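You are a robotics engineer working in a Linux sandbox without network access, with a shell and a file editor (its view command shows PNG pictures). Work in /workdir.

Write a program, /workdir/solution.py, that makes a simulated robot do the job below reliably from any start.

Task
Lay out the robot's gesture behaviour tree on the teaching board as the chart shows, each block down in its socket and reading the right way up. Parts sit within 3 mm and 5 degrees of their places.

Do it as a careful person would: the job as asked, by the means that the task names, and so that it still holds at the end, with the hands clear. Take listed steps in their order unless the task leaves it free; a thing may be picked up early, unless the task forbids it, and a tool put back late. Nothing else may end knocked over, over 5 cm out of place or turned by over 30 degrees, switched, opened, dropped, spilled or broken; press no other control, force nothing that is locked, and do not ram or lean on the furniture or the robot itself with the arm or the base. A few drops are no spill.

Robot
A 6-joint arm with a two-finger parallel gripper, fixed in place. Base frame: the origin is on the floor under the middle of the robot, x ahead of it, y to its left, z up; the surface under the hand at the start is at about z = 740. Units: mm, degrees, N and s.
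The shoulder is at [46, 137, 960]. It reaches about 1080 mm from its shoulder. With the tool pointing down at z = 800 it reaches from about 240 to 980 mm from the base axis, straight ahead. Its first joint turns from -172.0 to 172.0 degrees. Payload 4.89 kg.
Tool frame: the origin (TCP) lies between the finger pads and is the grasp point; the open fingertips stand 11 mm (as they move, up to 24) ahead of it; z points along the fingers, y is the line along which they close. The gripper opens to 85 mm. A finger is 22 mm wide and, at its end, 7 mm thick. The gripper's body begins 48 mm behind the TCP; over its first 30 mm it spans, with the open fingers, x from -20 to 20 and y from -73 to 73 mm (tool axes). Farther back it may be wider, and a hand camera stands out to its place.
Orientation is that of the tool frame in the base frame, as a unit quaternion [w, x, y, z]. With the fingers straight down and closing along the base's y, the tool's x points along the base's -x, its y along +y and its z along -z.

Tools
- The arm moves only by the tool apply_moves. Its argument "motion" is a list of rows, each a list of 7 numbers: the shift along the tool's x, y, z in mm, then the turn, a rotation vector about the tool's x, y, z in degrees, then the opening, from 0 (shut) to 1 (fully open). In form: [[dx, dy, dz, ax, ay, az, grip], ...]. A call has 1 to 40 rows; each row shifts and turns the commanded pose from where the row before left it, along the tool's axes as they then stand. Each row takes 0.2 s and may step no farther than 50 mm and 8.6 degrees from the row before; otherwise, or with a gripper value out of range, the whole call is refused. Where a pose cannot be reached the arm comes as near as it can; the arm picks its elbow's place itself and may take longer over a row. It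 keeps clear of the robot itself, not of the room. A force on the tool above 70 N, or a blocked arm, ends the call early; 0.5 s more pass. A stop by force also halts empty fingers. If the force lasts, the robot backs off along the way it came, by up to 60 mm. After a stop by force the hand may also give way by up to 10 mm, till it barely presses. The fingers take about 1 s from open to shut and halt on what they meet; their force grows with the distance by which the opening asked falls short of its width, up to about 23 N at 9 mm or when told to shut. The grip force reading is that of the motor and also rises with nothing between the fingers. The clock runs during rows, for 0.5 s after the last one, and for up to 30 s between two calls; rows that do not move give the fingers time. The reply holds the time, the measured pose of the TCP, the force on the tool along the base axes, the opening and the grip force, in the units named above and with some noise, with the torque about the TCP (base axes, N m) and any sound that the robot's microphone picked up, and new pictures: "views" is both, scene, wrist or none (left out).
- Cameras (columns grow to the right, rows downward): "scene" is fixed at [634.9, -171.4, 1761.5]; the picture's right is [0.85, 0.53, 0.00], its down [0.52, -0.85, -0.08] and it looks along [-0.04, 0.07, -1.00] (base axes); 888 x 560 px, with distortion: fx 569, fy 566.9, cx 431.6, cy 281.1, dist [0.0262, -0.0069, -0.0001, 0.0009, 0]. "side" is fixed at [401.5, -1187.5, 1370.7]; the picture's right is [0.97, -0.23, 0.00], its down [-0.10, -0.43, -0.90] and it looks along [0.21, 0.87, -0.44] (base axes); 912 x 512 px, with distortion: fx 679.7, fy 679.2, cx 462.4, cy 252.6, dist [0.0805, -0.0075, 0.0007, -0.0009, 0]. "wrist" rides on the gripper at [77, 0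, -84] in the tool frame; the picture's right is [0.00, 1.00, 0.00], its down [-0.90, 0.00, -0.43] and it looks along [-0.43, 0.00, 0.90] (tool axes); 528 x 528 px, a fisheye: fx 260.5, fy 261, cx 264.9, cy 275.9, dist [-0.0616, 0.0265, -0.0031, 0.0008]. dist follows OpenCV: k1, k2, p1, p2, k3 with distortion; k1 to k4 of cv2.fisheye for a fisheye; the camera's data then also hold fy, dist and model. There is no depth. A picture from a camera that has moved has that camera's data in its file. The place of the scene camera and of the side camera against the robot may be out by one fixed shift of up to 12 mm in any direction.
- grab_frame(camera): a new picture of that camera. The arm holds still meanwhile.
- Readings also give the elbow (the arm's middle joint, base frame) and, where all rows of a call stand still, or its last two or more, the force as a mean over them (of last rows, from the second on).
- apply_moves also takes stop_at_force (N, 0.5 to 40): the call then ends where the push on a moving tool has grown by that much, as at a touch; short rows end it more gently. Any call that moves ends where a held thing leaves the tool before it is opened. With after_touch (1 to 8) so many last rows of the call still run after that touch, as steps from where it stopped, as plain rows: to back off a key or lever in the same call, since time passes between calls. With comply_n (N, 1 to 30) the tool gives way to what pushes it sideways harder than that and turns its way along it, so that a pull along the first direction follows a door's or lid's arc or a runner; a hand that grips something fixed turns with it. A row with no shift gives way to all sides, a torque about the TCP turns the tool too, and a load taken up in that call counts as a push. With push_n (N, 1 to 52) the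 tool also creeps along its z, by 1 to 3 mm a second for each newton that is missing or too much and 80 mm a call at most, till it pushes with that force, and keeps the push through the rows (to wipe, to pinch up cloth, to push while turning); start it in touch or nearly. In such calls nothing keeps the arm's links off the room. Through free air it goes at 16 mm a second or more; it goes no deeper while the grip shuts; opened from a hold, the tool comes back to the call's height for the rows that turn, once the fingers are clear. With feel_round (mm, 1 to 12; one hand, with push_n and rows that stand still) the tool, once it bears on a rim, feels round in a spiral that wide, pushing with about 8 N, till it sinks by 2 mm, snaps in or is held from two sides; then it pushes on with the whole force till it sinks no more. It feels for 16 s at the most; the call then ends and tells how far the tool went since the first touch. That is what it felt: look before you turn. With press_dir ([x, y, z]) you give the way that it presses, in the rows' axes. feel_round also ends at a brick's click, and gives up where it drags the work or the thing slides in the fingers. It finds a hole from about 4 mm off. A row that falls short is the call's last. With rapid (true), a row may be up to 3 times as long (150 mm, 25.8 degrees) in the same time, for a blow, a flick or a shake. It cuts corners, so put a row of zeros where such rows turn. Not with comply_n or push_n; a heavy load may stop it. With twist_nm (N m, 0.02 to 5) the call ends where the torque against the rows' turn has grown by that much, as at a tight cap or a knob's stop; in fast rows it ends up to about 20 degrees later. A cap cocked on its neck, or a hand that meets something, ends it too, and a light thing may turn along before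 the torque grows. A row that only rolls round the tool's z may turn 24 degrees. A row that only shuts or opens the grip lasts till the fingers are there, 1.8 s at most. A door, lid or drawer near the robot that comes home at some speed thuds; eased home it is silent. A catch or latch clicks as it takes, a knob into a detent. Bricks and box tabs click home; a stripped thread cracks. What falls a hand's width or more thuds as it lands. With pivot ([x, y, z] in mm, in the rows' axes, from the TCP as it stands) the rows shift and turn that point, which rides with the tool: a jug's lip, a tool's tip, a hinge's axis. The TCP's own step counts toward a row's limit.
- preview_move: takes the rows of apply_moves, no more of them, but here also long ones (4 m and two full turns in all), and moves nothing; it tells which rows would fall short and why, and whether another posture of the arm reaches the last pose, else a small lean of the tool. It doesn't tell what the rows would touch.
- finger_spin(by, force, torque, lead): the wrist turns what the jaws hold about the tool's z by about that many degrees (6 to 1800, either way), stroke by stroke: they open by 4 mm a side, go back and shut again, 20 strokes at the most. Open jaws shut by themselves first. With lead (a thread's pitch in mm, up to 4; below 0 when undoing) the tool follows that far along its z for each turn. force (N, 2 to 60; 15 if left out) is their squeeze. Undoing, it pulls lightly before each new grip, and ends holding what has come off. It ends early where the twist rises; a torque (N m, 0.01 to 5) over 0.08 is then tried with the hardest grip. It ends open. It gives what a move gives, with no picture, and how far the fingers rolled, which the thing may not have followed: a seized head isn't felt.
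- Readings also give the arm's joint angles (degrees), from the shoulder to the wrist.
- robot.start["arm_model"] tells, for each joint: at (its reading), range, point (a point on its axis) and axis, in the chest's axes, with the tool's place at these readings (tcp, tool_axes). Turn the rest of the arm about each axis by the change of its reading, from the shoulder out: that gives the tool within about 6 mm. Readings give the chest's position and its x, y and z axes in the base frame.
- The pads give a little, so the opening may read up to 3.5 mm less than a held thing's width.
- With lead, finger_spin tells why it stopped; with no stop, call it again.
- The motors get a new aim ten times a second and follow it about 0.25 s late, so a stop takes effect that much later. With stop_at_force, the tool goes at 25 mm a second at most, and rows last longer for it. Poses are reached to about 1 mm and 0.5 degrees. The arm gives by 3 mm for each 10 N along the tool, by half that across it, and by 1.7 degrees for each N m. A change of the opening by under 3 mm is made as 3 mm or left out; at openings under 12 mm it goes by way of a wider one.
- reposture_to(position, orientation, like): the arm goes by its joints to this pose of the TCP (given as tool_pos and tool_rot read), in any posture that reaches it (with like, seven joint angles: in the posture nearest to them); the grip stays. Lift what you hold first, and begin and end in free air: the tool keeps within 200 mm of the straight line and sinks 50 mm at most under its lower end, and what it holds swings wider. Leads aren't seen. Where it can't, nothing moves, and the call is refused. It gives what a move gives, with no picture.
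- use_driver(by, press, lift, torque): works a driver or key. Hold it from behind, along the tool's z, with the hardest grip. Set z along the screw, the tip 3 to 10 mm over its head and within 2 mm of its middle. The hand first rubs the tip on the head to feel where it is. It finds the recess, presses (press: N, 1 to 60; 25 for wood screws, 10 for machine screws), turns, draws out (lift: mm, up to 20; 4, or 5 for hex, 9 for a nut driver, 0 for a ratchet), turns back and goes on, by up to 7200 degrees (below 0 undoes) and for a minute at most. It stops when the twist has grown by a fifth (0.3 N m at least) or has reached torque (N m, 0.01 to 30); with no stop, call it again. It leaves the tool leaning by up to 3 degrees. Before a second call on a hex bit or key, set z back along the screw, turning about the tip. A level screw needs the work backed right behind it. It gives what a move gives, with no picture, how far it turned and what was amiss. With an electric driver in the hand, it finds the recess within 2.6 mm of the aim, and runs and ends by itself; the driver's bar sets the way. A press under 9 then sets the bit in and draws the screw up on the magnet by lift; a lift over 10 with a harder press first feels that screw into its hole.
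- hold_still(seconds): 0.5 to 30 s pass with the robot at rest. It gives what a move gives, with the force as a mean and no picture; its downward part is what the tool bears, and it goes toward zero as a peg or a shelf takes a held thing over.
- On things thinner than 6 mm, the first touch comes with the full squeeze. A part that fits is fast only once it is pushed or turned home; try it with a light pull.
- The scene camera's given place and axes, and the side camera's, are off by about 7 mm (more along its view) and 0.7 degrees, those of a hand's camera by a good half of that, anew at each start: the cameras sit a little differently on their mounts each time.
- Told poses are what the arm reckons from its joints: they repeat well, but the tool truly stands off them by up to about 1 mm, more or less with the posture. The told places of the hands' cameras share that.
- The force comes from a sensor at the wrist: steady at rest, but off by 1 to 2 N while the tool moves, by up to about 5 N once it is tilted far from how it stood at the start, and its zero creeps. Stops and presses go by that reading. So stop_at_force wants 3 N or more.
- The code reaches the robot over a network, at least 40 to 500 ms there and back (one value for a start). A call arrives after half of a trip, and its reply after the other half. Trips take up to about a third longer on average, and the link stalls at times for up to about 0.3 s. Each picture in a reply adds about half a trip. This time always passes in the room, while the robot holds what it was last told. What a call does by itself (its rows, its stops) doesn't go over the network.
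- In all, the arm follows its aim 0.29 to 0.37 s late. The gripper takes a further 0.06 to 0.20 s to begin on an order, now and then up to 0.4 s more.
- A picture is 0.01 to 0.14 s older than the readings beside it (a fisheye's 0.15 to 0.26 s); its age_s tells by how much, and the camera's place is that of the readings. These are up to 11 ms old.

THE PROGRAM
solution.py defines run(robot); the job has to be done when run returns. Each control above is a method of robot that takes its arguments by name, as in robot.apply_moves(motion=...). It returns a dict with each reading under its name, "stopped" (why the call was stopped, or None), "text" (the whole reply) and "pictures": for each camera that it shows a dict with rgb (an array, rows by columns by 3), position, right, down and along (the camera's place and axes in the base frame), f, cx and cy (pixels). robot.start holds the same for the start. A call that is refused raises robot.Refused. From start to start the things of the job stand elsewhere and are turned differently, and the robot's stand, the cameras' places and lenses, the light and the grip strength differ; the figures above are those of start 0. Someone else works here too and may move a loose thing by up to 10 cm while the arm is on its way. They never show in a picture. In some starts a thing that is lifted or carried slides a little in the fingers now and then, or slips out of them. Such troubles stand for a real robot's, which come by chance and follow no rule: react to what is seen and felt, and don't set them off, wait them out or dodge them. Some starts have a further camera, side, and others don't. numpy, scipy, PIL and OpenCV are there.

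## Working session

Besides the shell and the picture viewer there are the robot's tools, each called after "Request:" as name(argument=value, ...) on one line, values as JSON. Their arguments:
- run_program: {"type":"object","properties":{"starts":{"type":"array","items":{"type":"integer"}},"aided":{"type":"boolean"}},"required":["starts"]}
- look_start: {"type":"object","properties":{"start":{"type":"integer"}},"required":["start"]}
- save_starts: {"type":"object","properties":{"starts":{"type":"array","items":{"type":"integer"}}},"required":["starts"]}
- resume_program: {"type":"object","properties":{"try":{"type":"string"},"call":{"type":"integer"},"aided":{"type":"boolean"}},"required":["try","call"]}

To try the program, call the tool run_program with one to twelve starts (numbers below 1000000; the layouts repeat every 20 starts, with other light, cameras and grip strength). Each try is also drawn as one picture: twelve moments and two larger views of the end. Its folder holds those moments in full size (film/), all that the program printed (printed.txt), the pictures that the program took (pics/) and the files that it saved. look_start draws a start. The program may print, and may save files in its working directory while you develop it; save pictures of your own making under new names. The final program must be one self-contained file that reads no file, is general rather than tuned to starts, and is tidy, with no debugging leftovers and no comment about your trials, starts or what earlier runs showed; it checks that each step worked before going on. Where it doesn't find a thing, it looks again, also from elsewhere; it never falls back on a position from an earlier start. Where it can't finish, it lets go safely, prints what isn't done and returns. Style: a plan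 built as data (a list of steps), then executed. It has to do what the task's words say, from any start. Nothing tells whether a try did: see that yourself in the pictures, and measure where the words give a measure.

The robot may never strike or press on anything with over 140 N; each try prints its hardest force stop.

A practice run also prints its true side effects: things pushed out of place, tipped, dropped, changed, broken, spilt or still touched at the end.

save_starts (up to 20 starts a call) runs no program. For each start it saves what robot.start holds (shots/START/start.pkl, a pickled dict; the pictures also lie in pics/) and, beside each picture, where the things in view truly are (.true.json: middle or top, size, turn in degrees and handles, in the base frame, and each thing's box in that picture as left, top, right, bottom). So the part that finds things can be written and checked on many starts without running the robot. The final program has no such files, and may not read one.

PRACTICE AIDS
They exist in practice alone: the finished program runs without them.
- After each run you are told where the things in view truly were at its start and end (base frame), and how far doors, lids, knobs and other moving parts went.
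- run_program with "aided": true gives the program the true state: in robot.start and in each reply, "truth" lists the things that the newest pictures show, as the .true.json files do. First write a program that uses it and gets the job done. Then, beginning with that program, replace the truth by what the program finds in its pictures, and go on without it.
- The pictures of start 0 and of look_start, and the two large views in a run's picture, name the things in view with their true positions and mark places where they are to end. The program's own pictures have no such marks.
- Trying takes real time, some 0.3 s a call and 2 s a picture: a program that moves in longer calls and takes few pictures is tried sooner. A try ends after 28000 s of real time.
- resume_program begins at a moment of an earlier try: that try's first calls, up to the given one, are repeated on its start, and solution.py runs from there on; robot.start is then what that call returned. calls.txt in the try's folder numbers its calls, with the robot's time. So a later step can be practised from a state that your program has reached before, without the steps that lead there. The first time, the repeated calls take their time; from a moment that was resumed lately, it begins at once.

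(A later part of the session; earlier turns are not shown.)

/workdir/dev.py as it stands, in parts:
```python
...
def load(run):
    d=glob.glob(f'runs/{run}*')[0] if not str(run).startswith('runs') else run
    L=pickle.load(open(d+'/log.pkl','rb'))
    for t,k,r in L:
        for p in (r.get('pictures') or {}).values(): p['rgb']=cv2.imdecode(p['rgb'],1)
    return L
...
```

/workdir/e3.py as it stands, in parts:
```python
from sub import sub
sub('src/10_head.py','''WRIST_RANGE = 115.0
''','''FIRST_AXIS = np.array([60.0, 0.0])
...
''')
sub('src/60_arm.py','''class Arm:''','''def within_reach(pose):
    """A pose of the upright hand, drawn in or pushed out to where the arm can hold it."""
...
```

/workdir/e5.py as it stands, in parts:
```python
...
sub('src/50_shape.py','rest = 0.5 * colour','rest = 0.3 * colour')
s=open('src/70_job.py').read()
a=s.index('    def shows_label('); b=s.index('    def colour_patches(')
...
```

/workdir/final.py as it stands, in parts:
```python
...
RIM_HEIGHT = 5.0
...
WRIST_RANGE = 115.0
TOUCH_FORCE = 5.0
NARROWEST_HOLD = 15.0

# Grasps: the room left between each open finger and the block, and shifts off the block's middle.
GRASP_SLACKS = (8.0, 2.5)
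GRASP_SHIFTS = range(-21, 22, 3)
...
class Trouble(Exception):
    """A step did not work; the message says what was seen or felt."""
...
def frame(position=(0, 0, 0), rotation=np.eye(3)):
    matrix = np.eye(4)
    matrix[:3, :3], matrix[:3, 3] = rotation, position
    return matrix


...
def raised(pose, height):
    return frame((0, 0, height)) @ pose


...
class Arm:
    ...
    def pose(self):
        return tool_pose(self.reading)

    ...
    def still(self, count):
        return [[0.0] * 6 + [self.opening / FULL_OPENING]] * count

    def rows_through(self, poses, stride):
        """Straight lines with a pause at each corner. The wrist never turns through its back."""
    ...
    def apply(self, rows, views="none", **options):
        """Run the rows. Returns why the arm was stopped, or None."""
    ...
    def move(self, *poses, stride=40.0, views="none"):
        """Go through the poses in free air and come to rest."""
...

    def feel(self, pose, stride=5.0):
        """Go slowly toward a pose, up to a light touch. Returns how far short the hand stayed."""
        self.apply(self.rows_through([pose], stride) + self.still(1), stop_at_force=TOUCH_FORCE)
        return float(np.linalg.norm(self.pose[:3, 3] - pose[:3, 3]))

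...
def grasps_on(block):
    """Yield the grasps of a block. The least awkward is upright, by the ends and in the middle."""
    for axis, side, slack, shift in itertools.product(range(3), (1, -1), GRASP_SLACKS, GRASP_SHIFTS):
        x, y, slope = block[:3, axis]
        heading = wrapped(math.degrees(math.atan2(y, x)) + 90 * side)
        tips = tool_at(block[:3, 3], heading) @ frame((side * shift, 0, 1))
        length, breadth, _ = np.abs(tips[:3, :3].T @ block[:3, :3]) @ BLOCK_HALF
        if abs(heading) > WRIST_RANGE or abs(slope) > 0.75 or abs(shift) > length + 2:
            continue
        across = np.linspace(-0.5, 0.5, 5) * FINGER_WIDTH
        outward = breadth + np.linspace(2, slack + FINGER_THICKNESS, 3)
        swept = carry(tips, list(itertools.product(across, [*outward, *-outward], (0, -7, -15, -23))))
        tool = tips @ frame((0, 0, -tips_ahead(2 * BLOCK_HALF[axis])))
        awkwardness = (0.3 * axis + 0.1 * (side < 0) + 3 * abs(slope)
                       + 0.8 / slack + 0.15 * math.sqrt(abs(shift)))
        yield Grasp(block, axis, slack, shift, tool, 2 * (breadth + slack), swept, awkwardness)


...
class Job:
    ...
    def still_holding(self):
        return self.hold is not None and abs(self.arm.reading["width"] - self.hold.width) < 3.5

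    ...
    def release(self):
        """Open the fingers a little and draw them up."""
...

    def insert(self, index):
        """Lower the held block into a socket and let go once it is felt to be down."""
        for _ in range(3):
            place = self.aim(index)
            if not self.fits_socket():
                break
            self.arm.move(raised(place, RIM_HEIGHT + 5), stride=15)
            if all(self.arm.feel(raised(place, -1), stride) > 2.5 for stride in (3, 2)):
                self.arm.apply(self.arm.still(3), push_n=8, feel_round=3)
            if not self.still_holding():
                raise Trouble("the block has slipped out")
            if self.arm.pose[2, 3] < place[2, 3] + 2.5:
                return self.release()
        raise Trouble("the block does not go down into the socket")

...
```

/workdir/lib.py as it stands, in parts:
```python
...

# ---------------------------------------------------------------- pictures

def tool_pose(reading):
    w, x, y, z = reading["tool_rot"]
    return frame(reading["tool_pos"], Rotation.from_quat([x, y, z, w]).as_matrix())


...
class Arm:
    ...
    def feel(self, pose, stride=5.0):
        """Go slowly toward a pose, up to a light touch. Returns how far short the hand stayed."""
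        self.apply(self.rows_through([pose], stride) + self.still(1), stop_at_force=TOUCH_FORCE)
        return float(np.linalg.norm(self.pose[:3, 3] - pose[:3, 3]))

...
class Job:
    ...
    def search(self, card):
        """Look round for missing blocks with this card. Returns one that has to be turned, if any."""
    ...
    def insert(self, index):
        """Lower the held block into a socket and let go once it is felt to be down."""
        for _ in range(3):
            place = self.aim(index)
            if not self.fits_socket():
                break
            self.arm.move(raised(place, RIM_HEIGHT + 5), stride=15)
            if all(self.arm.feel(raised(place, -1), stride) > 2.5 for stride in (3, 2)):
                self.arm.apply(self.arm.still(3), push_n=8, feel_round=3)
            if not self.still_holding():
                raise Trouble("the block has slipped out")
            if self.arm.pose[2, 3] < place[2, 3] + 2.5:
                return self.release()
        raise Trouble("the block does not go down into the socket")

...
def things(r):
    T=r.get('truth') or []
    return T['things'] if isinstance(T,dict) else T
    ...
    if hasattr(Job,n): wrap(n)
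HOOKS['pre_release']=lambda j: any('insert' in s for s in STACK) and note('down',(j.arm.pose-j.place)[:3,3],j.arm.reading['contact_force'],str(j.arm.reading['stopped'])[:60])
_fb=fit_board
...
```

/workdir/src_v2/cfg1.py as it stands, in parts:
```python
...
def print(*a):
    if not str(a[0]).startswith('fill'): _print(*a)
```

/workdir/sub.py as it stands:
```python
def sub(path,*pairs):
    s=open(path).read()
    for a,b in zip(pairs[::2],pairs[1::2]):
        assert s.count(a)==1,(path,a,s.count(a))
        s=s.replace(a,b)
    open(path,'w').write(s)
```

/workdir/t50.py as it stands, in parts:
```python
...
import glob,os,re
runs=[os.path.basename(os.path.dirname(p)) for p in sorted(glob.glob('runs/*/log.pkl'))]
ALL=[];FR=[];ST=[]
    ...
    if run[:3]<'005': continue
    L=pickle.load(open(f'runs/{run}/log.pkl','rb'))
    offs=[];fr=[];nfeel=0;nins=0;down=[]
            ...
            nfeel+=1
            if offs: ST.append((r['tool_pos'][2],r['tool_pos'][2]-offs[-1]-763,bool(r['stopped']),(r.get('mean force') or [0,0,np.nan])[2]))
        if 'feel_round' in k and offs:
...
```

```bash
cd /workdir; cat > t51.py <<'E'
from lib import *
from dev import *
import glob,os,re,sys
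runs=[os.path.basename(os.path.dirname(p)) for p in sorted(glob.glob('runs/*/log.pkl'))]
for run in runs:
    if run[:3] not in sys.argv[1:]: continue
    L=pickle.load(open(f'runs/{run}/log.pkl','rb'))
    line=None; print(run)
    for i,(t,k,r) in enumerate(L):
        t=re.sub(r'\d','',t)
        if t.endswith('aim') and r.get('pictures'):
            T=[x for x in things(r) if x['name'].endswith('block')]
            p=np.array(r['tool_pos'])
            b=min(T,key=lambda x:np.linalg.norm(np.array(x['centre'])-p)); off=p[2]-b['centre'][2]
            if line: print(line)
            line='  %d off %.1f'%(i,off)
        if t.endswith('insert') and ('stop_at_force' in k or 'feel_round' in k):
            goal=L[i-1][2]['tool_pos'][2]-sum(m[2] for m in k['motion'])
            m=re.search(r'row (\d+)',str(r['stopped']))
            line+=' | %s goal %.1f got %.1f tips %.1f row %s/%d f %s m %s'%('ROUND' if 'feel_round' in k else '',goal-off-763,r['tool_pos'][2]-off-763,r['tool_pos'][2]-22.6-759,m and m.group(1),len(k['motion']),r['contact_force'],r.get('mean force') and r['mean force'][2])
    print(line)
E
python t51.py 008 015 | cut -c1-330 | head -150
```

```text
008_start15
  22 off 18.2 |  goal -0.6 got 0.3 tips -0.1 row None/6 f [-0.2, -0.4, 2.1] m 1.34
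  35 off 18.9 |  goal -1.5 got 2.1 tips 2.4 row 5/6 f [-0.1, -0.4, -0.6] m None |  goal -1.7 got -0.4 tips -0.1 row None/4 f [-1.3, -0.8, 2.8] m 2.62
  49 off 17.7 |  goal -0.2 got 0.6 tips -0.3 row None/6 f [-0.8, -0.1, 2.1] m 2.07
  62 off 19.3 |  goal -0.2 got 0.2 tips 0.9 row None/6 f [0.0, -0.4, 2.0] m 1.54
  75 off 18.7 |  goal -1.6 got -0.1 tips 0.0 row 6/6 f [-0.3, -0.6, 0.4] m 1.88
  88 off 21.0 |  goal -0.9 got 0.5 tips 2.9 row 6/6 f [-0.7, -0.5, 0.3] m 1.72
  101 off 18.3 |  goal -1.8 got 0.3 tips 0.0 row 6/6 f [-0.4, -0.3, 0.4] m 3.9
  114 off 19.8
  127 off 19.5 |  goal -1.4 got 1.7 tips 2.6 row 5/6 f [0.5, -1.2, -0.7] m None |  goal -1.7 got -0.4 tips 0.5 row None/4 f [0.0, -0.8, 1.8] m 1.72
  141 off 18.1 |  goal -1.0 got 2.5 tips 2.0 row 5/6 f [-0.2, -0.3, -0.8] m None |  goal -0.6 got 0.5 tips 0.0 row None/4 f [-0.3, -0.4, 1.0] m 0.64
  155 off 20.9 |  goal -1.3 got 0.0 tips 2.3 row 6/6 f [0.1, -0.6, 0.5] m 1.58
  168 off 18.4 |  goal -1.8 got 0.1 tips -0.1 row 7/7 f [0.1, -0.9, 0.3] m 5.23
  181 off 19.2 |  goal -2.0 got -0.5 tips 0.1 row 5/6 f [0.5, -1.3, 0.8] m None
008_start16
  24 off 18.5 |  goal -1.3 got 0.4 tips 0.3 row 6/6 f [-0.9, -1.2, 0.6] m 3.56
  37 off 18.8 |  goal -0.6 got 0.1 tips 0.3 row None/6 f [-1.2, -0.5, 3.1] m 2.68
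  50 off 18.7 |  goal -1.5 got 2.8 tips 2.9 row 5/6 f [-1.7, -1.3, 0.5] m None |  goal -1.3 got 0.2 tips 0.3 row None/5 f [-1.5, -1.2, 4.1] m 3.86
  64 off 19.4 |  goal -1.7 got -0.3 tips 0.5 row 6/6 f [-0.8, -0.8, 0.2] m 1.7
  77 off 18.6 |  goal -1.0 got 0.6 tips 0.6 row 6/6 f [-1.2, -1.4, 0.8] m 3.96
  90 off 18.9 |  goal -1.2 got 0.4 tips 0.7 row 6/6 f [-0.6, -0.8, 0.7] m 4.13
  103 off 18.2 |  goal -1.1 got 2.4 tips 2.0 row 5/6 f [-0.8, -0.6, -0.3] m None |  goal -1.0 got 0.7 tips 0.3 row None/4 f [-1.7, -1.0, 3.2] m 3.35
  117 off 20.3 |  goal -2.2 got -0.2 tips 1.5 row 6/6 f [-1.4, -1.0, 0.6] m 4.47
  130 off 18.3 |  goal -0.1 got 0.6 tips 0.3 row None/6 f [-1.6, -0.3, 2.5] m 2.16
  143 off 17.9 |  goal -1.5 got 1.1 tips 0.4 row 6/6 f [-1.8, -0.7, 0.7] m 5.95
  156 off 18.4 |  goal -0.6 got 0.4 tips 0.2 row None/6 f [-1.6, 0.2, 4.3] m 4.3
  169 off 18.1 |  goal -0.4 got 1.2 tips 0.7 row None/6 f [-0.7, -0.7, 3.6] m 3.37
  182 off 19.2 |  goal -1.2 got 0.5 tips 1.1 row 6/6 f [-0.5, 0.0, 0.8] m 4.55
008_start18
  22 off 19.1 |  goal -1.2 got 3.7 tips 4.2 row 5/6 f [-0.2, 0.0, 0.5] m None |  goal -1.4 got 3.2 tips 3.7 row 3/5 f [-2.2, -0.5, 1.2] m None | ROUND goal 3.2 got 0.1 tips 0.6 row 3/3 f [0.2, 0.3, 0.8] m 7.52
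  37 off 17.8 |  goal -0.7 got 0.9 tips 0.1 row 6/6 f [0.1, 0.0, 0.6] m 4.4
  50 off 18.5 |  goal -1.2 got 0.3 tips 0.2 row 6/6 f [0.0, -0.5, 1.2] m 3.85
  63 off 19.1 |  goal -2.2 got -0.5 tips 0.0 row None/6 f [-1.6, -0.3, 3.7] m 3.62
  76 off 18.5 |  goal -1.2 got 2.1 tips 2.0 row 5/6 f [0.5, -0.3, 0.1] m None |  goal -1.6 got 0.4 tips 0.3 row 4/4 f [0.0, 0.4, 0.1] m 3.6
  90 off 17.7 |  goal -0.9 got 0.7 tips -0.2 row None/6 f [-0.5, -0.4, 2.8] m 2.5
  103 off 19.1 |  goal -1.1 got -0.4 tips 0.1 row 6/6 f [-0.3, 0.2, 0.9] m 2.51
  136 off 18.1 |  goal -1.7 got 1.8 tips 1.3 row 5/6 f [0.3, 0.4, 0.5] m None |  goal -1.1 got 0.3 tips -0.2 row None/4 f [-0.5, 0.7, 4.1] m 4.26
  150 off 17.7 |  goal 0.2 got 1.1 tips 0.2 row None/6 f [-0.1, 0.9, 2.1] m 2.47
  163 off 19.1 |  goal -1.4 got 0.4 tips 0.9 row 6/6 f [0.1, 0.3, 0.8] m 2.64
  176 off 18.8 |  goal -1.4 got 2.5 tips 2.7 row 5/6 f [0.5, 0.7, 0.7] m None |  goal -1.6 got -0.1 tips 0.1 row 4/5 f [-0.1, 0.1, 1.1] m None
  190 off 18.9 |  goal -1.0 got 0.4 tips 0.7 row None/6 f [0.8, -1.3, 3.2] m 2.79
  203 off 18.9 |  goal -1.1 got -0.2 tips 0.1 row None/6 f [0.2, -0.3, 1.2] m 1.42
008_start19
  22 off 18.8 |  goal -1.5 got 1.9 tips 2.1 row 5/6 f [0.2, -0.6, -0.6] m None |  goal -1.6 got -0.2 tips 0.0 row None/4 f [-2.9, -0.8, 2.5] m 2.26
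  50 off 21.8 |  goal -1.1 got 0.5 tips 3.7 row 6/6 f [0.2, 0.3, 1.5] m 2.52
  63 off 18.9 |  goal -1.0 got 0.2 tips 0.5 row None/6 f [-0.3, 0.3, 3.1] m 2.48
  76 off 18.8 |  goal -1.5 got 0.3 tips 0.5 row 6/6 f [-0.1, 0.0, 0.7] m 4.03
  89 off 18.1 |  goal -0.9 got 3.8 tips 3.3 row 5/6 f [-0.8, 0.6, 0.7] m None |  goal -1.0 got 2.6 tips 2.1 row 4/5 f [-1.1, 0.3, -0.3] m None | ROUND goal 2.6 got 1.0 tips 0.5 row 3/3 f [-0.8, 0.8, 1.3] m 7.45
  116 off 18.6 |  goal -2.8 got 2.4 tips 2.4 row 5/6 f [-2.4, -0.7, -1.3] m None |  goal -2.9 got 0.0 tips 0.0 row 4/5 f [-0.4, -0.5, 0.4] m None | ROUND goal 0.0 got 0.4 tips 0.4 row 3/3 f [0.0, 0.5, 1.2] m 7.65
  131 off 18.8 |  goal -1.2 got 0.3 tips 0.5 row 6/6 f [-0.1, 0.2, 0.6] m 2.17
  144 off 18.6 |  goal -1.3 got 1.8 tips 1.8 row 5/6 f [-0.6, 0.5, -0.4] m None |  goal -1.4 got -0.1 tips -0.1 row None/4 f [-3.2, 0.2, 1.7] m 1.57
  158 off 18.2 |  goal -0.2 got 0.6 tips 0.2 row None/6 f [2.5, 0.3, 1.3] m 1.67
  171 off 19.5 |  goal -1.4 got 0.0 tips 0.9 row 6/6 f [-0.1, 0.4, 1.3] m 3.14
  184 off 20.9 |  goal -1.2 got 0.5 tips 2.8 row 6/6 f [0.0, -0.3, 0.6] m 2.13
  197 off 19.6 |  goal -0.9 got 3.0 tips 4.0 row 5/6 f [-0.1, 0.2, 0.5] m None |  goal -1.2 got 2.5 tips 3.5 row 4/5 f [-0.8, 0.4, -0.5] m None | ROUND goal 2.5 got 0.5 tips 1.5 row 3/3 f [0.6, -1.8, 1.2] m 7.33
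  212 off 20.9 |  goal -0.7 got 0.4 tips 2.7 row 6/6 f [0.7, -0.1, 1.4] m 2.22
008_start20
  22 off 17.7 |  goal -1.6 got 2.3 tips 1.4 row 5/6 f [-0.3, -0.5, 0.3] m None |  goal -1.2 got 1.1 tips 0.2 row 4/4 f [-0.1, -0.5, 0.4] m 3.62
  36 off 17.3 |  goal -1.3 got 1.3 tips 0.0 row 5/6 f [0.0, -0.2, 1.0] m None |  goal -1.5 got 1.4 tips 0.1 row 4/4 f [0.8, -0.4, 0.5] m 5.66 | ROUND goal 1.4 got 1.4 tips 0.1 row 3/3 f [-0.8, -1.5, 0.5] m 7.8
  51 off 17.7 |  goal -0.8 got 0.9 tips 0.0 row 6/6 f [-0.3, -0.7, 0.5] m 3.3
  64 off 17.5 |  goal -1.1 got 1.2 tips 0.1 row 6/6 f [-0.7, -0.5, 0.4] m 4.81
  77 off 18.4 |  goal -2.2 got 0.3 tips 0.1 row 6/6 f [-0.2, -1.5, 0.4] m 4.7
  90 off 18.1 |  goal -1.6 got 0.7 tips 0.2 row 6/6 f [-0.5, -0.8, 1.4] m 6.83
  103 off 18.6 |  goal -1.7 got 2.5 tips 2.5 row 5/6 f [-0.4, -1.3, 0.9] m None |  goal -1.5 got 2.4 tips 2.4 row 4/5 f [-0.5, -1.2, 0.6] m None | ROUND goal 2.4 got 0.2 tips 0.2 row 3/3 f [0.3, -1.0, 0.0] m 7.57
  118 off 18.7 |  goal -1.8 got 2.4 tips 2.5 row 5/6 f [-0.5, -0.5, 0.2] m None |  goal -1.6 got 2.3 tips 2.4 row 4/5 f [0.2, -0.6, 0.5] m None | ROUND goal 2.3 got 0.1 tips 0.2 row 3/3 f [0.1, -0.9, 0.5] m 7.53
  133 off 18.1 |  goal -1.6 got 0.7 tips 0.2 row 6/6 f [-0.1, -0.6, 0.5] m 4.63
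  146 off 18.4 |  goal -2.0 got 0.3 tips 0.1 row None/6 f [-1.2, 0.0, 4.6] m 4.29
  159 off 18.8 |  goal -0.9 got 0.2 tips 0.4 row None/6 f [0.4, -0.5, 3.8] m 2.88
  172 off 18.3 |  goal -1.8 got 0.4 tips 0.1 row 6/6 f [0.0, -1.1, 0.4] m 4.98
  185 off 17.7 |  goal -0.6 got 0.9 tips 0.0 row None/6 f [-0.6, -0.6, 3.4] m 3.0
008_start21
  23 off 18.1 |  goal -1.5 got 0.9 tips 0.4 row 6/6 f [0.0, -0.5, 0.2] m 4.08
  36 off 18.9 |  goal -0.1 got 0.4 tips 0.7 row None/6 f [-0.3, 0.0, 1.7] m 1.61
  49 off 19.7 |  goal -1.5 got 2.2 tips 3.3 row 5/6 f [-0.7, -0.7, 0.2] m None |  goal -1.3 got -0.5 tips 0.6 row 4/4 f [-0.2, -0.9, 0.6] m 1.47
  63 off 19.8 |  goal -2.0 got 0.1 tips 1.3 row 6/6 f [-0.1, -0.7, 1.0] m 3.67
  76 off 19.3 |  goal -1.3 got 2.5 tips 3.2 row 5/6 f [-0.6, -1.1, 0.3] m None |  goal -0.9 got 0.0 tips 0.7 row 4/4 f [-0.2, -0.9, 0.1] m 1.14
  90 off 18.9 |  goal -1.3 got 0.1 tips 0.4 row 6/6 f [-0.4, -0.6, 0.3] m 2.81
  103 off 18.1 |  goal -1.8 got 0.5 tips 0.0 row 6/6 f [-0.2, -0.7, 0.2] m 5.74
  116 off 18.3
  129 off 18.8 |  goal -1.0 got 0.2 tips 0.4 row None/6 f [-0.6, -0.6, 2.6] m 2.45
  142 off 18.6 |  goal -1.2 got 0.1 tips 0.1 row None/6 f [-0.7, 0.0, 3.0] m 2.78
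  155 off 18.3 |  goal 0.2 got 3.2 tips 2.9 row 5/6 f [-1.3, -0.7, -0.1] m None |  goal -0.6 got 2.2 tips 1.9 row 3/4 f [-2.0, -0.2, 0.3] m None | ROUND goal 2.2 got 0.8 tips 0.5 row 3/3 f [-0.9, -0.9, -0.4] m 7.43
  170 off 19.4 |  goal -1.5 got 2.2 tips 3.0 row 5/6 f [-0.7, -0.5, -0.1] m None |  goal -1.1 got -0.7 tips 0.1 row None/4 f [-1.5, -0.2, 2.4] m 2.48
  184 off 21.1 |  goal -1.5 got 0.4 tips 2.9 row 6/6 f [-0.9, -0.9, 0.5] m 2.98
008_start22
  23 off 19.9 |  goal -1.4 got 0.2 tips 1.5 row 6/6 f [0.3, -0.4, 1.9] m 5.12
  36 off 19.6 |  goal -1.2 got -0.3 tips 0.7 row 6/6 f [-0.3, 0.1, 1.6] m 3.11
  49 off 19.5 |  goal -1.1 got -0.5 tips 0.4 row None/6 f [0.2, 0.4, 3.5] m 3.1
  62 off 19.7 |  goal -2.6 got 0.2 tips 1.3 row 5/6 f [0.1, -0.4, 1.4] m None
  75 off 19.7 |  goal -2.5 got 3.1 tips 4.2 row 4/6 f [-0.3, -0.2, 0.9] m None |  goal -2.2 got 3.5 tips 4.6 row 3/5 f [-0.8, 0.1, 1.1] m None | ROUND goal 3.5 got -0.3 tips 0.8 row 3/3 f [0.1, -0.1, 0.0] m 8.03
  90 off 17.0 |  goal 0.8 got 1.5 tips -0.1 row None/6 f [0.6, -1.0, 3.0] m 3.07
  103 off 17.5 |  goal 0.1 got 1.0 tips -0.1 row None/6 f [-1.2, -0.4, 4.3] m 4.12
  116 off 20.0 |  goal -1.4 got 3.2 tips 4.6 row 5/6 f [-0.9, 0.3, 1.7] m None |  goal -0.8 got 2.8 tips 4.2 row 4/5 f [-0.2, 0.4, 1.0] m None | ROUND goal 2.8 got 0.6 tips 2.0 row 3/3 f [-0.8, -0.6, 2.6] m 8.25
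  131 off 18.7 |  goal -0.5 got 0.2 tips 0.3 row None/6 f [-0.4, 0.0, 2.3] m 2.18
  144 off 19.5 |  goal -1.0 got 0.2 tips 1.1 row 6/6 f [-0.5, -0.3, 1.5] m 2.49
  157 off 18.1 |  goal -0.0 got 0.3 tips -0.2 row None/6 f [0.4, -0.5, 2.0] m 1.98
  170 off 18.9 |  goal -1.0 got 0.0 tips 0.3 row 6/6 f [0.2, 0.2, 1.1] m 3.14
  183 off 19.8 |  goal -1.0 got -0.2 tips 1.0 row None/6 f [-0.2, 0.0, 2.3] m 2.02
008_start23
  23 off 17.9 |  goal -1.0 got 0.7 tips 0.0 row 6/6 f [0.0, 0.1, 0.5] m 1.79
  36 off 18.3 |  goal -1.7 got 0.3 tips 0.0 row 6/6 f [0.0, -0.6, 0.6] m 2.38
  49 off 18.0 |  goal -0.7 got 0.2 tips -0.4 row None/6 f [0.0, -2.1, 1.6] m 1.28
  62 off 18.5 |  goal -1.2 got 2.5 tips 2.4 row 5/6 f [-0.4, 0.4, -0.6] m None |  goal -1.2 got 0.6 tips 0.5 row 4/4 f [-0.3, -0.2, 0.7] m 1.75
  76 off 17.6 |  goal -0.8 got 0.6 tips -0.4 row None/6 f [-1.5, 0.0, 3.8] m 3.59
  89 off 47.3
  115 off 18.4 |  goal -1.2 got -0.2 tips -0.4 row None/6 f [-0.7, 0.4, 2.7] m 1.58
  128 off 18.4 |  goal -1.2 got 0.5 tips 0.3 row 6/6 f [-0.4, -0.2, 0.6] m 3.65
  141 off 18.5 |  goal -1.1 got 2.7 tips 2.6 row 5/6 f [-0.2, 0.4, -0.7] m None |  goal -1.4 got 0.4 tips 0.3 row 4/5 f [-0.3, 0.0, 0.4] m None
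  155 off 17.8 |  goal -1.0 got 0.3 tips -0.5 row None/6 f [-1.2, 0.7, 4.0] m 3.79
  168 off 19.3 |  goal -2.3 got -0.2 tips 0.5 row 6/6 f [-0.5, 0.3, 0.5] m 2.31
  181 off 18.6 |  goal -0.5 got 0.0 tips 0.0 row None/6 f [0.2, -0.6, 1.2] m 0.97
  194 off 20.1 |  goal -2.4 got -0.2 tips 1.3 row 6/6 f [0.0, 0.4, 0.6] m 3.29
  207 off 17.9 |  goal -1.0 got 0.1 tips -0.6 row None/6 f [-0.7, 0.6, 3.4] m 3.17
015_start102
  23 off 18.4 |  goal -1.8 got -0.3 tips -0.5 row None/6 f [0.6, -0.4, 2.1] m 2.01
  36 off 18.5 |  goal -2.0 got 0.0 tips -0.1 row 5/6 f [-0.4, 0.1, 0.7] m None
  49 off 18.3 |  goal -2.4 got 2.3 tips 2.0 row 4/6 f [-0.5, -0.6, 0.3] m None |  goal -2.1 got -0.1 tips -0.4 row 5/5 f [-0.5, -0.3, 0.6] m 4.36
  63 off 19.3 |  goal -0.9 got -0.2 tips 0.5 row 5/6 f [-0.3, 0.0, 1.0] m None
  76 off 20.6 |  goal -1.1 got 0.0 tips 2.0 row 6/6 f [-0.2, -0.1, 0.5] m 1.13
  89 off 18.8 |  goal -1.0 got -0.2 tips 0.0 row 6/6 f [0.0, -0.4, 1.3] m 1.25
  102 off 19.2 |  goal -2.8 got -0.5 tips 0.1 row 6/6 f [0.2, -0.3, 0.9] m 4.72
  115 off 20.7 |  goal -0.1 got 0.1 tips 2.2 row None/6 f [0.0, 0.2, 1.6] m 1.49
  128 off 18.7 |  goal -0.9 got -0.2 tips -0.1 row 6/6 f [-0.2, -0.2, 1.1] m 3.3
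  141 off 18.0 |  goal -1.5 got 0.2 tips -0.4 row 6/6 f [0.4, -0.2, 0.8] m 4.72
  154 off 18.8 |  goal -1.0 got -0.5 tips -0.3 row 6/6 f [-0.3, -0.3, 0.8] m 3.52
  167 off 18.9 |  goal -1.4 got -0.1 tips 0.2 row 6/6 f [0.0, -0.2, 0.6] m 3.39
  180 off 17.8 |  goal -1.0 got 0.4 tips -0.4 row 6/6 f [0.1, 0.2, 0.8] m 5.41
015_start103
  22 off 19.6 |  goal -1.6 got -0.3 tips 0.7 row None/6 f [-0.1, -2.7, 2.5] m 2.37
  35 off 18.5 |  goal -1.0 got 0.3 tips 0.2 row None/6 f [-0.6, -0.2, 4.9] m 4.47
  48 off 18.5 |  goal -0.5 got 0.5 tips 0.4 row 6/6 f [0.0, -0.8, 0.6] m 1.91
  61 off 18.5 |  goal -0.9 got 3.2 tips 3.1 row 5/6 f [-1.3, -0.8, -0.7] m None |  goal -1.3 got 2.8 tips 2.7 row 4/5 f [-0.1, -0.8, 0.5] m None | ROUND goal 2.8 got 0.8 tips 0.7 row 3/3 f [0.5, -0.4, 1.1] m 7.66
  76 off 18.9 |  goal -1.9 got 2.1 tips 2.4 row 5/6 f [-1.7, -2.1, -0.5] m None |  goal -1.8 got 2.6 tips 2.9 row 3/4 f [-1.1, -1.2, 0.2] m None | ROUND goal 2.6 got 0.0 tips 0.3 row 3/3 f [-0.7, -0.8, 0.3] m 7.08
  91 off 19.2 |  goal -1.1 got 0.4 tips 1.0 row None/6 f [-0.1, 0.1, 3.5] m 3.37
  104 off 19.7 |  goal -1.8 got -0.4 tips 0.7 row 6/6 f [-0.2, 0.3, 0.3] m 1.1
  117 off 18.8 |  goal -0.9 got 0.2 tips 0.4 row 6/6 f [-0.1, -0.3, 0.4] m 2.05
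  130 off 19.4 |  goal -1.4 got -0.6 tips 0.2 row None/6 f [-0.5, -1.1, 1.9] m 1.73
  143 off 19.2 |  goal -0.6 got 0.5 tips 1.1 row 6/6 f [-0.5, -0.8, 0.7] m 2.51
  156 off 19.2 |  goal -2.1 got -0.3 tips 0.3 row 6/6 f [-0.1, -0.6, 0.8] m 3.56
  169 off 19.0 |  goal -1.3 got 0.2 tips 0.6 row 6/6 f [-0.8, -0.3, 0.5] m 2.75
  182 off 20.0 |  goal -1.6 got 0.5 tips 1.9 row 6/6 f [0.1, -0.1, 1.4] m 3.3
```

```bash
cd /workdir; cp -r src src_017; python - <<'E'
from sub import sub
sub('src/60_arm.py','** 1.6','** 2.85',
'''    def feel(self, pose, stride=5.0):
        """Go slowly toward a pose, up to a light touch. Returns how far short the hand stayed."""
        self.apply(self.rows_through([pose], stride) + self.still(1), stop_at_force=TOUCH_FORCE)
''','''    def feel(self, pose, stride=5.0, force=TOUCH_FORCE):
        """Go slowly toward a pose, up to a light touch. Returns how far short the hand stayed."""
        self.apply(self.rows_through([pose], stride) + self.still(1), stop_at_force=force)
''')
sub('src/10_head.py','''TOUCH_FORCE = 5.0
''','''TOUCH_FORCE = 5.0
SEATING_FORCES = (TOUCH_FORCE, 10.0, 15.0)
''','''# Grasps: the room left between each open finger and the block, and shifts off the block's middle.
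GRASP_SLACKS''','''# Grasps: how far the fingertips reach past the block's middle, the room left between each open
# finger and the block, and shifts off the block's middle.
GRASP_DEPTH = 2.0
GRASP_SLACKS''')
sub('src/70_job.py','frame((side * shift, 0, 1))','frame((side * shift, 0, GRASP_DEPTH))',
'''    def insert(self, index):
        """Lower the held block into a socket and let go once it is felt to be down."""
''','''    def lower(self, place):
        """Lower the held block straight, and feel round if it stays on the rim. Says if it is down."""
        def is_down():
            return self.arm.pose[2, 3] < place[2, 3] + 2.5

        self.arm.move(raised(place, RIM_HEIGHT + 5), stride=15)
        for force in SEATING_FORCES:
            if self.arm.feel(raised(place, -1), 3, force) < 2:
                break
        if not is_down():
            self.arm.apply(self.arm.still(3), push_n=8, feel_round=3)
        if not self.still_holding():
            raise Trouble("the block has slipped out")
        return is_down()

    def insert(self, index):
        """Put the held block into a socket and let go once it is felt to be down."""
''','''            self.arm.move(raised(place, RIM_HEIGHT + 5), stride=15)
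            if all(self.arm.feel(raised(place, -1), stride) > 2.5 for stride in (3, 2)):
                self.arm.apply(self.arm.still(3), push_n=8, feel_round=3)
            if not self.still_holding():
                raise Trouble("the block has slipped out")
            if self.arm.pose[2, 3] < place[2, 3] + 2.5:
                return self.release()
''','''            if self.lower(place):
                return self.release()
''')
E
./mk.sh; diff <(cat src_017/[1-8][05]_*.py) final.py
```

```text
53a54
> SEATING_FORCES = (TOUCH_FORCE, 10.0, 15.0)
56c57,59
< # Grasps: the room left between each open finger and the block, and shifts off the block's middle.
---
> # Grasps: how far the fingertips reach past the block's middle, the room left between each open
> # finger and the block, and shifts off the block's middle.
> GRASP_DEPTH = 2.0
716c719
<     return 24 - 13 * (opening / FULL_OPENING) ** 1.6
---
>     return 24 - 13 * (opening / FULL_OPENING) ** 2.85
796c799
<     def feel(self, pose, stride=5.0):
---
>     def feel(self, pose, stride=5.0, force=TOUCH_FORCE):
798c801
<         self.apply(self.rows_through([pose], stride) + self.still(1), stop_at_force=TOUCH_FORCE)
---
>         self.apply(self.rows_through([pose], stride) + self.still(1), stop_at_force=force)
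869c872
<         tips = tool_at(block[:3, 3], heading) @ frame((side * shift, 0, 1))
---
>         tips = tool_at(block[:3, 3], heading) @ frame((side * shift, 0, GRASP_DEPTH))
1230a1234,1248
>     def lower(self, place):
>         """Lower the held block straight, and feel round if it stays on the rim. Says if it is down."""
>         def is_down():
>             return self.arm.pose[2, 3] < place[2, 3] + 2.5
> 
>         self.arm.move(raised(place, RIM_HEIGHT + 5), stride=15)
>         for force in SEATING_FORCES:
>             if self.arm.feel(raised(place, -1), 3, force) < 2:
>                 break
>         if not is_down():
>             self.arm.apply(self.arm.still(3), push_n=8, feel_round=3)
>         if not self.still_holding():
>             raise Trouble("the block has slipped out")
>         return is_down()
> 
1232c1250
<         """Lower the held block into a socket and let go once it is felt to be down."""
---
>         """Put the held block into a socket and let go once it is felt to be down."""
1237,1242c1255
<             self.arm.move(raised(place, RIM_HEIGHT + 5), stride=15)
<             if all(self.arm.feel(raised(place, -1), stride) > 2.5 for stride in (3, 2)):
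<                 self.arm.apply(self.arm.still(3), push_n=8, feel_round=3)
<             if not self.still_holding():
<                 raise Trouble("the block has slipped out")
<             if self.arm.pose[2, 3] < place[2, 3] + 2.5:
---
>             if self.lower(place):
```

Request:
run_program(starts=[133002,20,22,103,110,118], aided=true)

```text
start 133002: the program ran to its end; ended at 432 s after 195 calls; force stops 0; side effects: none; picture: runs/029_start133002/film.png
truly, at the start (base frame, mm): teaching board middle [650.0, -256.0, 749.0], turned -87.0 degrees; sequence block middle [563.0, 0.0, 753.0], turned -89.0 degrees; run condition block middle [618.0, 0.0, 753.0], turned -88.0 degrees; lights block middle [673.0, 0.0, 753.0], turned -87.0 degrees; selector block middle [563.0, -592.0, 753.0], turned -87.0 degrees; sequence block middle [673.0, 72.0, 753.0], turned -95.0 degrees; sequence block middle [728.0, 0.0, 753.0], turned -90.0 degrees; nose-up condition block middle [618.0, -592.0, 753.0], turned -89.0 degrees; clockwise block middle [673.0, -592.0, 753.0], turned -94.0 degrees; anticlockwise block middle [618.0, -520.0, 753.0], turned -89.0 degrees; side condition block middle [563.0, -520.0, 753.0], turned -92.0 degrees; repeat block middle [618.0, 72.0, 753.0], turned -94.0 degrees; clockwise block middle [728.0, 72.0, 753.0], turned -86.0 degrees; forward block middle [673.0, -520.0, 753.0], turned -93.0 degrees; white jack plug middle [532.0, 161.0, 746.0], turned -90.0 degrees; yellow jack plug middle [532.0, 191.0, 746.0], turned -90.0 degrees
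truly, at the end (base frame, mm): teaching board middle [650.0, -256.0, 749.0], turned -87.0 degrees; sequence block middle [646.0, -175.0, 763.0], turned -87.0 degrees; run condition block middle [689.0, -113.0, 763.0], turned -87.0 degrees; lights block middle [692.0, -183.0, 763.0], turned -87.0 degrees; selector block middle [696.0, -274.0, 763.0], turned -87.0 degrees; sequence block middle [654.0, -345.0, 763.0], turned -87.0 degrees; sequence block middle [738.0, -211.0, 763.0], turned -87.0 degrees; nose-up condition block middle [598.0, -113.0, 763.0], turned -88.0 degrees; clockwise block middle [564.0, -339.0, 763.0], turned -88.0 degrees; anticlockwise block middle [604.0, -242.0, 763.0], turned -87.0 degrees; side condition block middle [607.0, -312.0, 763.0], turned -87.0 degrees; repeat block middle [610.0, -377.0, 763.0], turned -87.0 degrees; clockwise block middle [601.0, -178.0, 763.0], turned -87.0 degrees; forward block middle [567.0, -404.0, 763.0], turned -87.0 degrees; tree chart middle [910.0, -263.0, 873.0], turned -93.0 degrees; stop block middle [728.0, -520.0, 753.0], turned -94.0 degrees
All blocks are in their sockets.
TRUTH ok cpu 36

start 20: the program ran to its end; ended at 477 s after 194 calls; force stops 0; side effects: none; picture: runs/029_start20/film.png
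truly, at the start (base frame, mm): teaching board middle [657.0, -110.0, 749.0], turned -93.0 degrees; sequence block middle [613.0, 150.0, 753.0], turned -89.0 degrees; run condition block middle [668.0, 150.0, 753.0], turned -88.0 degrees; lights block middle [723.0, 150.0, 753.0], turned -87.0 degrees; selector block middle [613.0, -442.0, 753.0], turned -87.0 degrees; sequence block middle [723.0, 222.0, 753.0], turned -95.0 degrees; sequence block middle [778.0, 150.0, 753.0], turned -90.0 degrees; nose-up condition block middle [668.0, -442.0, 753.0], turned -89.0 degrees; clockwise block middle [723.0, -442.0, 753.0], turned -93.0 degrees; anticlockwise block middle [668.0, -370.0, 753.0], turned -89.0 degrees; side condition block middle [613.0, -370.0, 753.0], turned -92.0 degrees; repeat block middle [668.0, 222.0, 753.0], turned -94.0 degrees; clockwise block middle [778.0, 222.0, 753.0], turned -85.0 degrees; forward block middle [723.0, -370.0, 753.0], turned -93.0 degrees; node tray middle [695.0, 186.0, 746.0], turned -90.0 degrees
truly, at the end (base frame, mm): teaching board middle [657.0, -110.0, 749.0], turned -93.0 degrees; sequence block middle [749.0, -76.0, 763.0], turned -93.0 degrees; run condition block middle [710.0, 27.0, 763.0], turned -94.0 degrees; lights block middle [706.0, -43.0, 763.0], turned -93.0 degrees; selector block middle [701.0, -133.0, 763.0], turned -94.0 degrees; sequence block middle [652.0, -200.0, 763.0], turned -93.0 degrees; sequence block middle [662.0, -30.0, 763.0], turned -93.0 degrees; nose-up condition block middle [621.0, 37.0, 763.0], turned -94.0 degrees; clockwise block middle [617.0, -27.0, 763.0], turned -94.0 degrees; anticlockwise block middle [613.0, -93.0, 763.0], turned -93.0 degrees; side condition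 block middle [609.0, -162.0, 763.0], turned -94.0 degrees; repeat block middle [605.0, -227.0, 763.0], turned -94.0 degrees; clockwise block middle [562.0, -185.0, 763.0], turned -93.0 degrees; forward block middle [558.0, -249.0, 763.0], turned -94.0 degrees; node tray middle [695.0, 186.0, 746.0], turned -90.0 degrees; block tray middle [695.0, -406.0, 746.0], turned -90.0 degrees
All blocks are in their sockets.
TRUTH ok cpu 36

start 22: the program ran to its end; ended at 450 s after 197 calls; force stops 0; side effects: none; picture: runs/029_start22/film.png
truly, at the start (base frame, mm): teaching board middle [650.0, -255.0, 749.0], turned -87.0 degrees; sequence block middle [563.0, 0.0, 753.0], turned -89.0 degrees; run condition block middle [618.0, 0.0, 753.0], turned -88.0 degrees; lights block middle [673.0, 0.0, 753.0], turned -87.0 degrees; selector block middle [563.0, -592.0, 753.0], turned -87.0 degrees; sequence block middle [673.0, 72.0, 753.0], turned -95.0 degrees; sequence block middle [728.0, 0.0, 753.0], turned -90.0 degrees; nose-up condition block middle [618.0, -592.0, 753.0], turned -89.0 degrees; clockwise block middle [673.0, -592.0, 753.0], turned -93.0 degrees; anticlockwise block middle [618.0, -520.0, 753.0], turned -89.0 degrees; side condition block middle [563.0, -520.0, 753.0], turned -92.0 degrees; repeat block middle [618.0, 72.0, 753.0], turned -94.0 degrees; clockwise block middle [728.0, 72.0, 753.0], turned -85.0 degrees; forward block middle [673.0, -520.0, 753.0], turned -93.0 degrees
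truly, at the end (base frame, mm): teaching board middle [650.0, -255.0, 749.0], turned -87.0 degrees; sequence block middle [646.0, -175.0, 763.0], turned -88.0 degrees; run condition block middle [689.0, -113.0, 763.0], turned -87.0 degrees; lights block middle [692.0, -183.0, 763.0], turned -87.0 degrees; selector block middle [696.0, -274.0, 763.0], turned -88.0 degrees; sequence block middle [654.0, -345.0, 763.0], turned -87.0 degrees; sequence block middle [738.0, -211.0, 763.0], turned -87.0 degrees; nose-up condition block middle [599.0, -113.0, 763.0], turned -87.0 degrees; clockwise block middle [564.0, -339.0, 763.0], turned -88.0 degrees; anticlockwise block middle [605.0, -243.0, 763.0], turned -88.0 degrees; side condition block middle [608.0, -313.0, 763.0], turned -88.0 degrees; repeat block middle [610.0, -377.0, 763.0], turned -87.0 degrees; clockwise block middle [602.0, -177.0, 763.0], turned -87.0 degrees; forward block middle [567.0, -405.0, 763.0], turned -87.0 degrees; tree chart middle [910.0, -262.0, 873.0], turned -93.0 degrees; stop block middle [728.0, -520.0, 753.0], turned -94.0 degrees
All blocks are in their sockets.
TRUTH ok cpu 38

start 103: the program ran to its end; ended at 532 s after 206 calls; force stops 0; side effects: none; picture: runs/029_start103/film.png
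truly, at the start (base frame, mm): teaching board middle [652.0, -198.0, 749.0], turned -87.0 degrees; sequence block middle [563.0, 50.0, 753.0], turned -89.0 degrees; run condition block middle [618.0, 50.0, 753.0], turned -88.0 degrees; lights block middle [673.0, 50.0, 753.0], turned -87.0 degrees; selector block middle [563.0, -542.0, 753.0], turned -87.0 degrees; sequence block middle [673.0, 122.0, 753.0], turned -95.0 degrees; sequence block middle [728.0, 50.0, 753.0], turned -90.0 degrees; nose-up condition block middle [618.0, -542.0, 753.0], turned -89.0 degrees; clockwise block middle [673.0, -542.0, 753.0], turned -93.0 degrees; anticlockwise block middle [618.0, -470.0, 753.0], turned -89.0 degrees; side condition block middle [563.0, -470.0, 753.0], turned -92.0 degrees; repeat block middle [618.0, 122.0, 753.0], turned -94.0 degrees; clockwise block middle [728.0, 122.0, 753.0], turned -85.0 degrees; forward block middle [673.0, -470.0, 753.0], turned -93.0 degrees; white jack plug middle [532.0, 211.0, 746.0], turned -90.0 degrees; yellow jack plug middle [532.0, 241.0, 746.0], turned -90.0 degrees
truly, at the end (base frame, mm): teaching board middle [652.0, -198.0, 749.0], turned -87.0 degrees; sequence block middle [649.0, -117.0, 763.0], turned -87.0 degrees; run condition block middle [691.0, -56.0, 763.0], turned -88.0 degrees; lights block middle [694.0, -125.0, 763.0], turned -87.0 degrees; selector block middle [698.0, -215.0, 763.0], turned -87.0 degrees; sequence block middle [657.0, -287.0, 763.0], turned -87.0 degrees; sequence block middle [741.0, -153.0, 763.0], turned -87.0 degrees; nose-up condition block middle [601.0, -55.0, 763.0], turned -87.0 degrees; clockwise block middle [566.0, -281.0, 763.0], turned -88.0 degrees; anticlockwise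 block middle [607.0, -185.0, 763.0], turned -87.0 degrees; side condition block middle [609.0, -254.0, 763.0], turned -87.0 degrees; repeat block middle [613.0, -319.0, 763.0], turned -87.0 degrees; clockwise block middle [604.0, -120.0, 763.0], turned -87.0 degrees; forward block middle [569.0, -346.0, 763.0], turned -87.0 degrees; node tray middle [645.0, 86.0, 746.0], turned -90.0 degrees; tree chart middle [918.0, -196.0, 873.0], turned -89.0 degrees
fill socket 7: the fingers shut to 0 mm, not 40
All blocks are in their sockets.
TRUTH ok cpu 39

start 110: the program ran to its end; ended at 552 s after 196 calls; force stops 0; side effects: none; picture: runs/029_start110/film.png
truly, at the start (base frame, mm): teaching board middle [622.0, 26.0, 749.0], turned -89.0 degrees; sequence block middle [513.0, 300.0, 753.0], turned -89.0 degrees; run condition block middle [568.0, 300.0, 753.0], turned -88.0 degrees; lights block middle [623.0, 300.0, 753.0], turned -87.0 degrees; selector block middle [513.0, -292.0, 753.0], turned -87.0 degrees; sequence block middle [623.0, 372.0, 753.0], turned -95.0 degrees; sequence block middle [678.0, 300.0, 753.0], turned -90.0 degrees; nose-up condition block middle [568.0, -292.0, 753.0], turned -89.0 degrees; clockwise block middle [623.0, -292.0, 753.0], turned -94.0 degrees; anticlockwise block middle [568.0, -220.0, 753.0], turned -89.0 degrees; side condition block middle [513.0, -220.0, 753.0], turned -92.0 degrees; repeat block middle [568.0, 372.0, 753.0], turned -94.0 degrees; clockwise block middle [678.0, 372.0, 753.0], turned -86.0 degrees; forward block middle [623.0, -220.0, 753.0], turned -93.0 degrees; white jack plug middle [482.0, 461.0, 746.0], turned -90.0 degrees; yellow jack plug middle [482.0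, 491.0, 746.0], turned -90.0 degrees
truly, at the end (base frame, mm): teaching board middle [622.0, 26.0, 749.0], turned -89.0 degrees; sequence block middle [622.0, 106.0, 763.0], turned -90.0 degrees; run condition block middle [666.0, 167.0, 763.0], turned -90.0 degrees; lights block middle [667.0, 96.0, 763.0], turned -89.0 degrees; selector block middle [668.0, 6.0, 763.0], turned -89.0 degrees; sequence block middle [623.0, -64.0, 763.0], turned -90.0 degrees; sequence block middle [712.0, 67.0, 763.0], turned -90.0 degrees; nose-up condition block middle [575.0, 170.0, 763.0], turned -90.0 degrees; clockwise block middle [577.0, 105.0, 763.0], turned -89.0 degrees; anticlockwise block middle [577.0, 40.0, 763.0], turned -90.0 degrees; side condition block middle [578.0, -30.0, 763.0], turned -89.0 degrees; repeat block middle [579.0, -95.0, 763.0], turned -89.0 degrees; clockwise block middle [533.0, -55.0, 763.0], turned -90.0 degrees; forward block middle [534.0, -120.0, 763.0], turned -90.0 degrees; tree chart middle [850.0, 40.0, 873.0], turned -90.0 degrees; stop block middle [678.0, -220.0, 753.0], turned -94.0 degrees
All blocks are in their sockets.
TRUTH ok cpu 38

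start 118: the program ran to its end; ended at 456 s after 196 calls; force stops 0; side effects: none; picture: runs/029_start118/film.png
truly, at the start (base frame, mm): teaching board middle [580.0, -267.0, 749.0], turned -89.0 degrees; sequence block middle [513.0, 0.0, 753.0], turned -89.0 degrees; run condition block middle [568.0, 0.0, 753.0], turned -88.0 degrees; lights block middle [623.0, 0.0, 753.0], turned -87.0 degrees; selector block middle [513.0, -592.0, 753.0], turned -87.0 degrees; sequence block middle [623.0, 72.0, 753.0], turned -95.0 degrees; sequence block middle [678.0, 0.0, 753.0], turned -90.0 degrees; nose-up condition block middle [568.0, -592.0, 753.0], turned -89.0 degrees; clockwise block middle [623.0, -592.0, 753.0], turned -93.0 degrees; anticlockwise block middle [568.0, -520.0, 753.0], turned -89.0 degrees; side condition block middle [513.0, -520.0, 753.0], turned -92.0 degrees; repeat block middle [568.0, 72.0, 753.0], turned -94.0 degrees; clockwise block middle [678.0, 72.0, 753.0], turned -85.0 degrees; forward block middle [623.0, -520.0, 753.0], turned -93.0 degrees; red jack plug middle [482.0, -681.0, 746.0], turned -90.0 degrees; block tray middle [595.0, -556.0, 746.0], turned -90.0 degrees
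truly, at the end (base frame, mm): teaching board middle [580.0, -267.0, 749.0], turned -89.0 degrees; sequence block middle [579.0, -187.0, 763.0], turned -89.0 degrees; run condition block middle [623.0, -126.0, 763.0], turned -89.0 degrees; lights block middle [624.0, -196.0, 763.0], turned -89.0 degrees; selector block middle [626.0, -287.0, 763.0], turned -89.0 degrees; sequence block middle [582.0, -357.0, 763.0], turned -89.0 degrees; sequence block middle [670.0, -226.0, 763.0], turned -89.0 degrees; nose-up condition block middle [533.0, -123.0, 763.0], turned -89.0 degrees; clockwise block middle [534.0, -188.0, 763.0], turned -89.0 degrees; anticlockwise block middle [535.0, -253.0, 763.0], turned -89.0 degrees; side condition block middle [536.0, -323.0, 763.0], turned -89.0 degrees; repeat block middle [537.0, -388.0, 763.0], turned -89.0 degrees; clockwise block middle [491.0, -348.0, 763.0], turned -89.0 degrees; forward block middle [492.0, -413.0, 763.0], turned -89.0 degrees; block tray middle [595.0, -556.0, 746.0], turned -90.0 degrees; stop block middle [678.0, -520.0, 753.0], turned -94.0 degrees
All blocks are in their sockets.
TRUTH ok cpu 36
```

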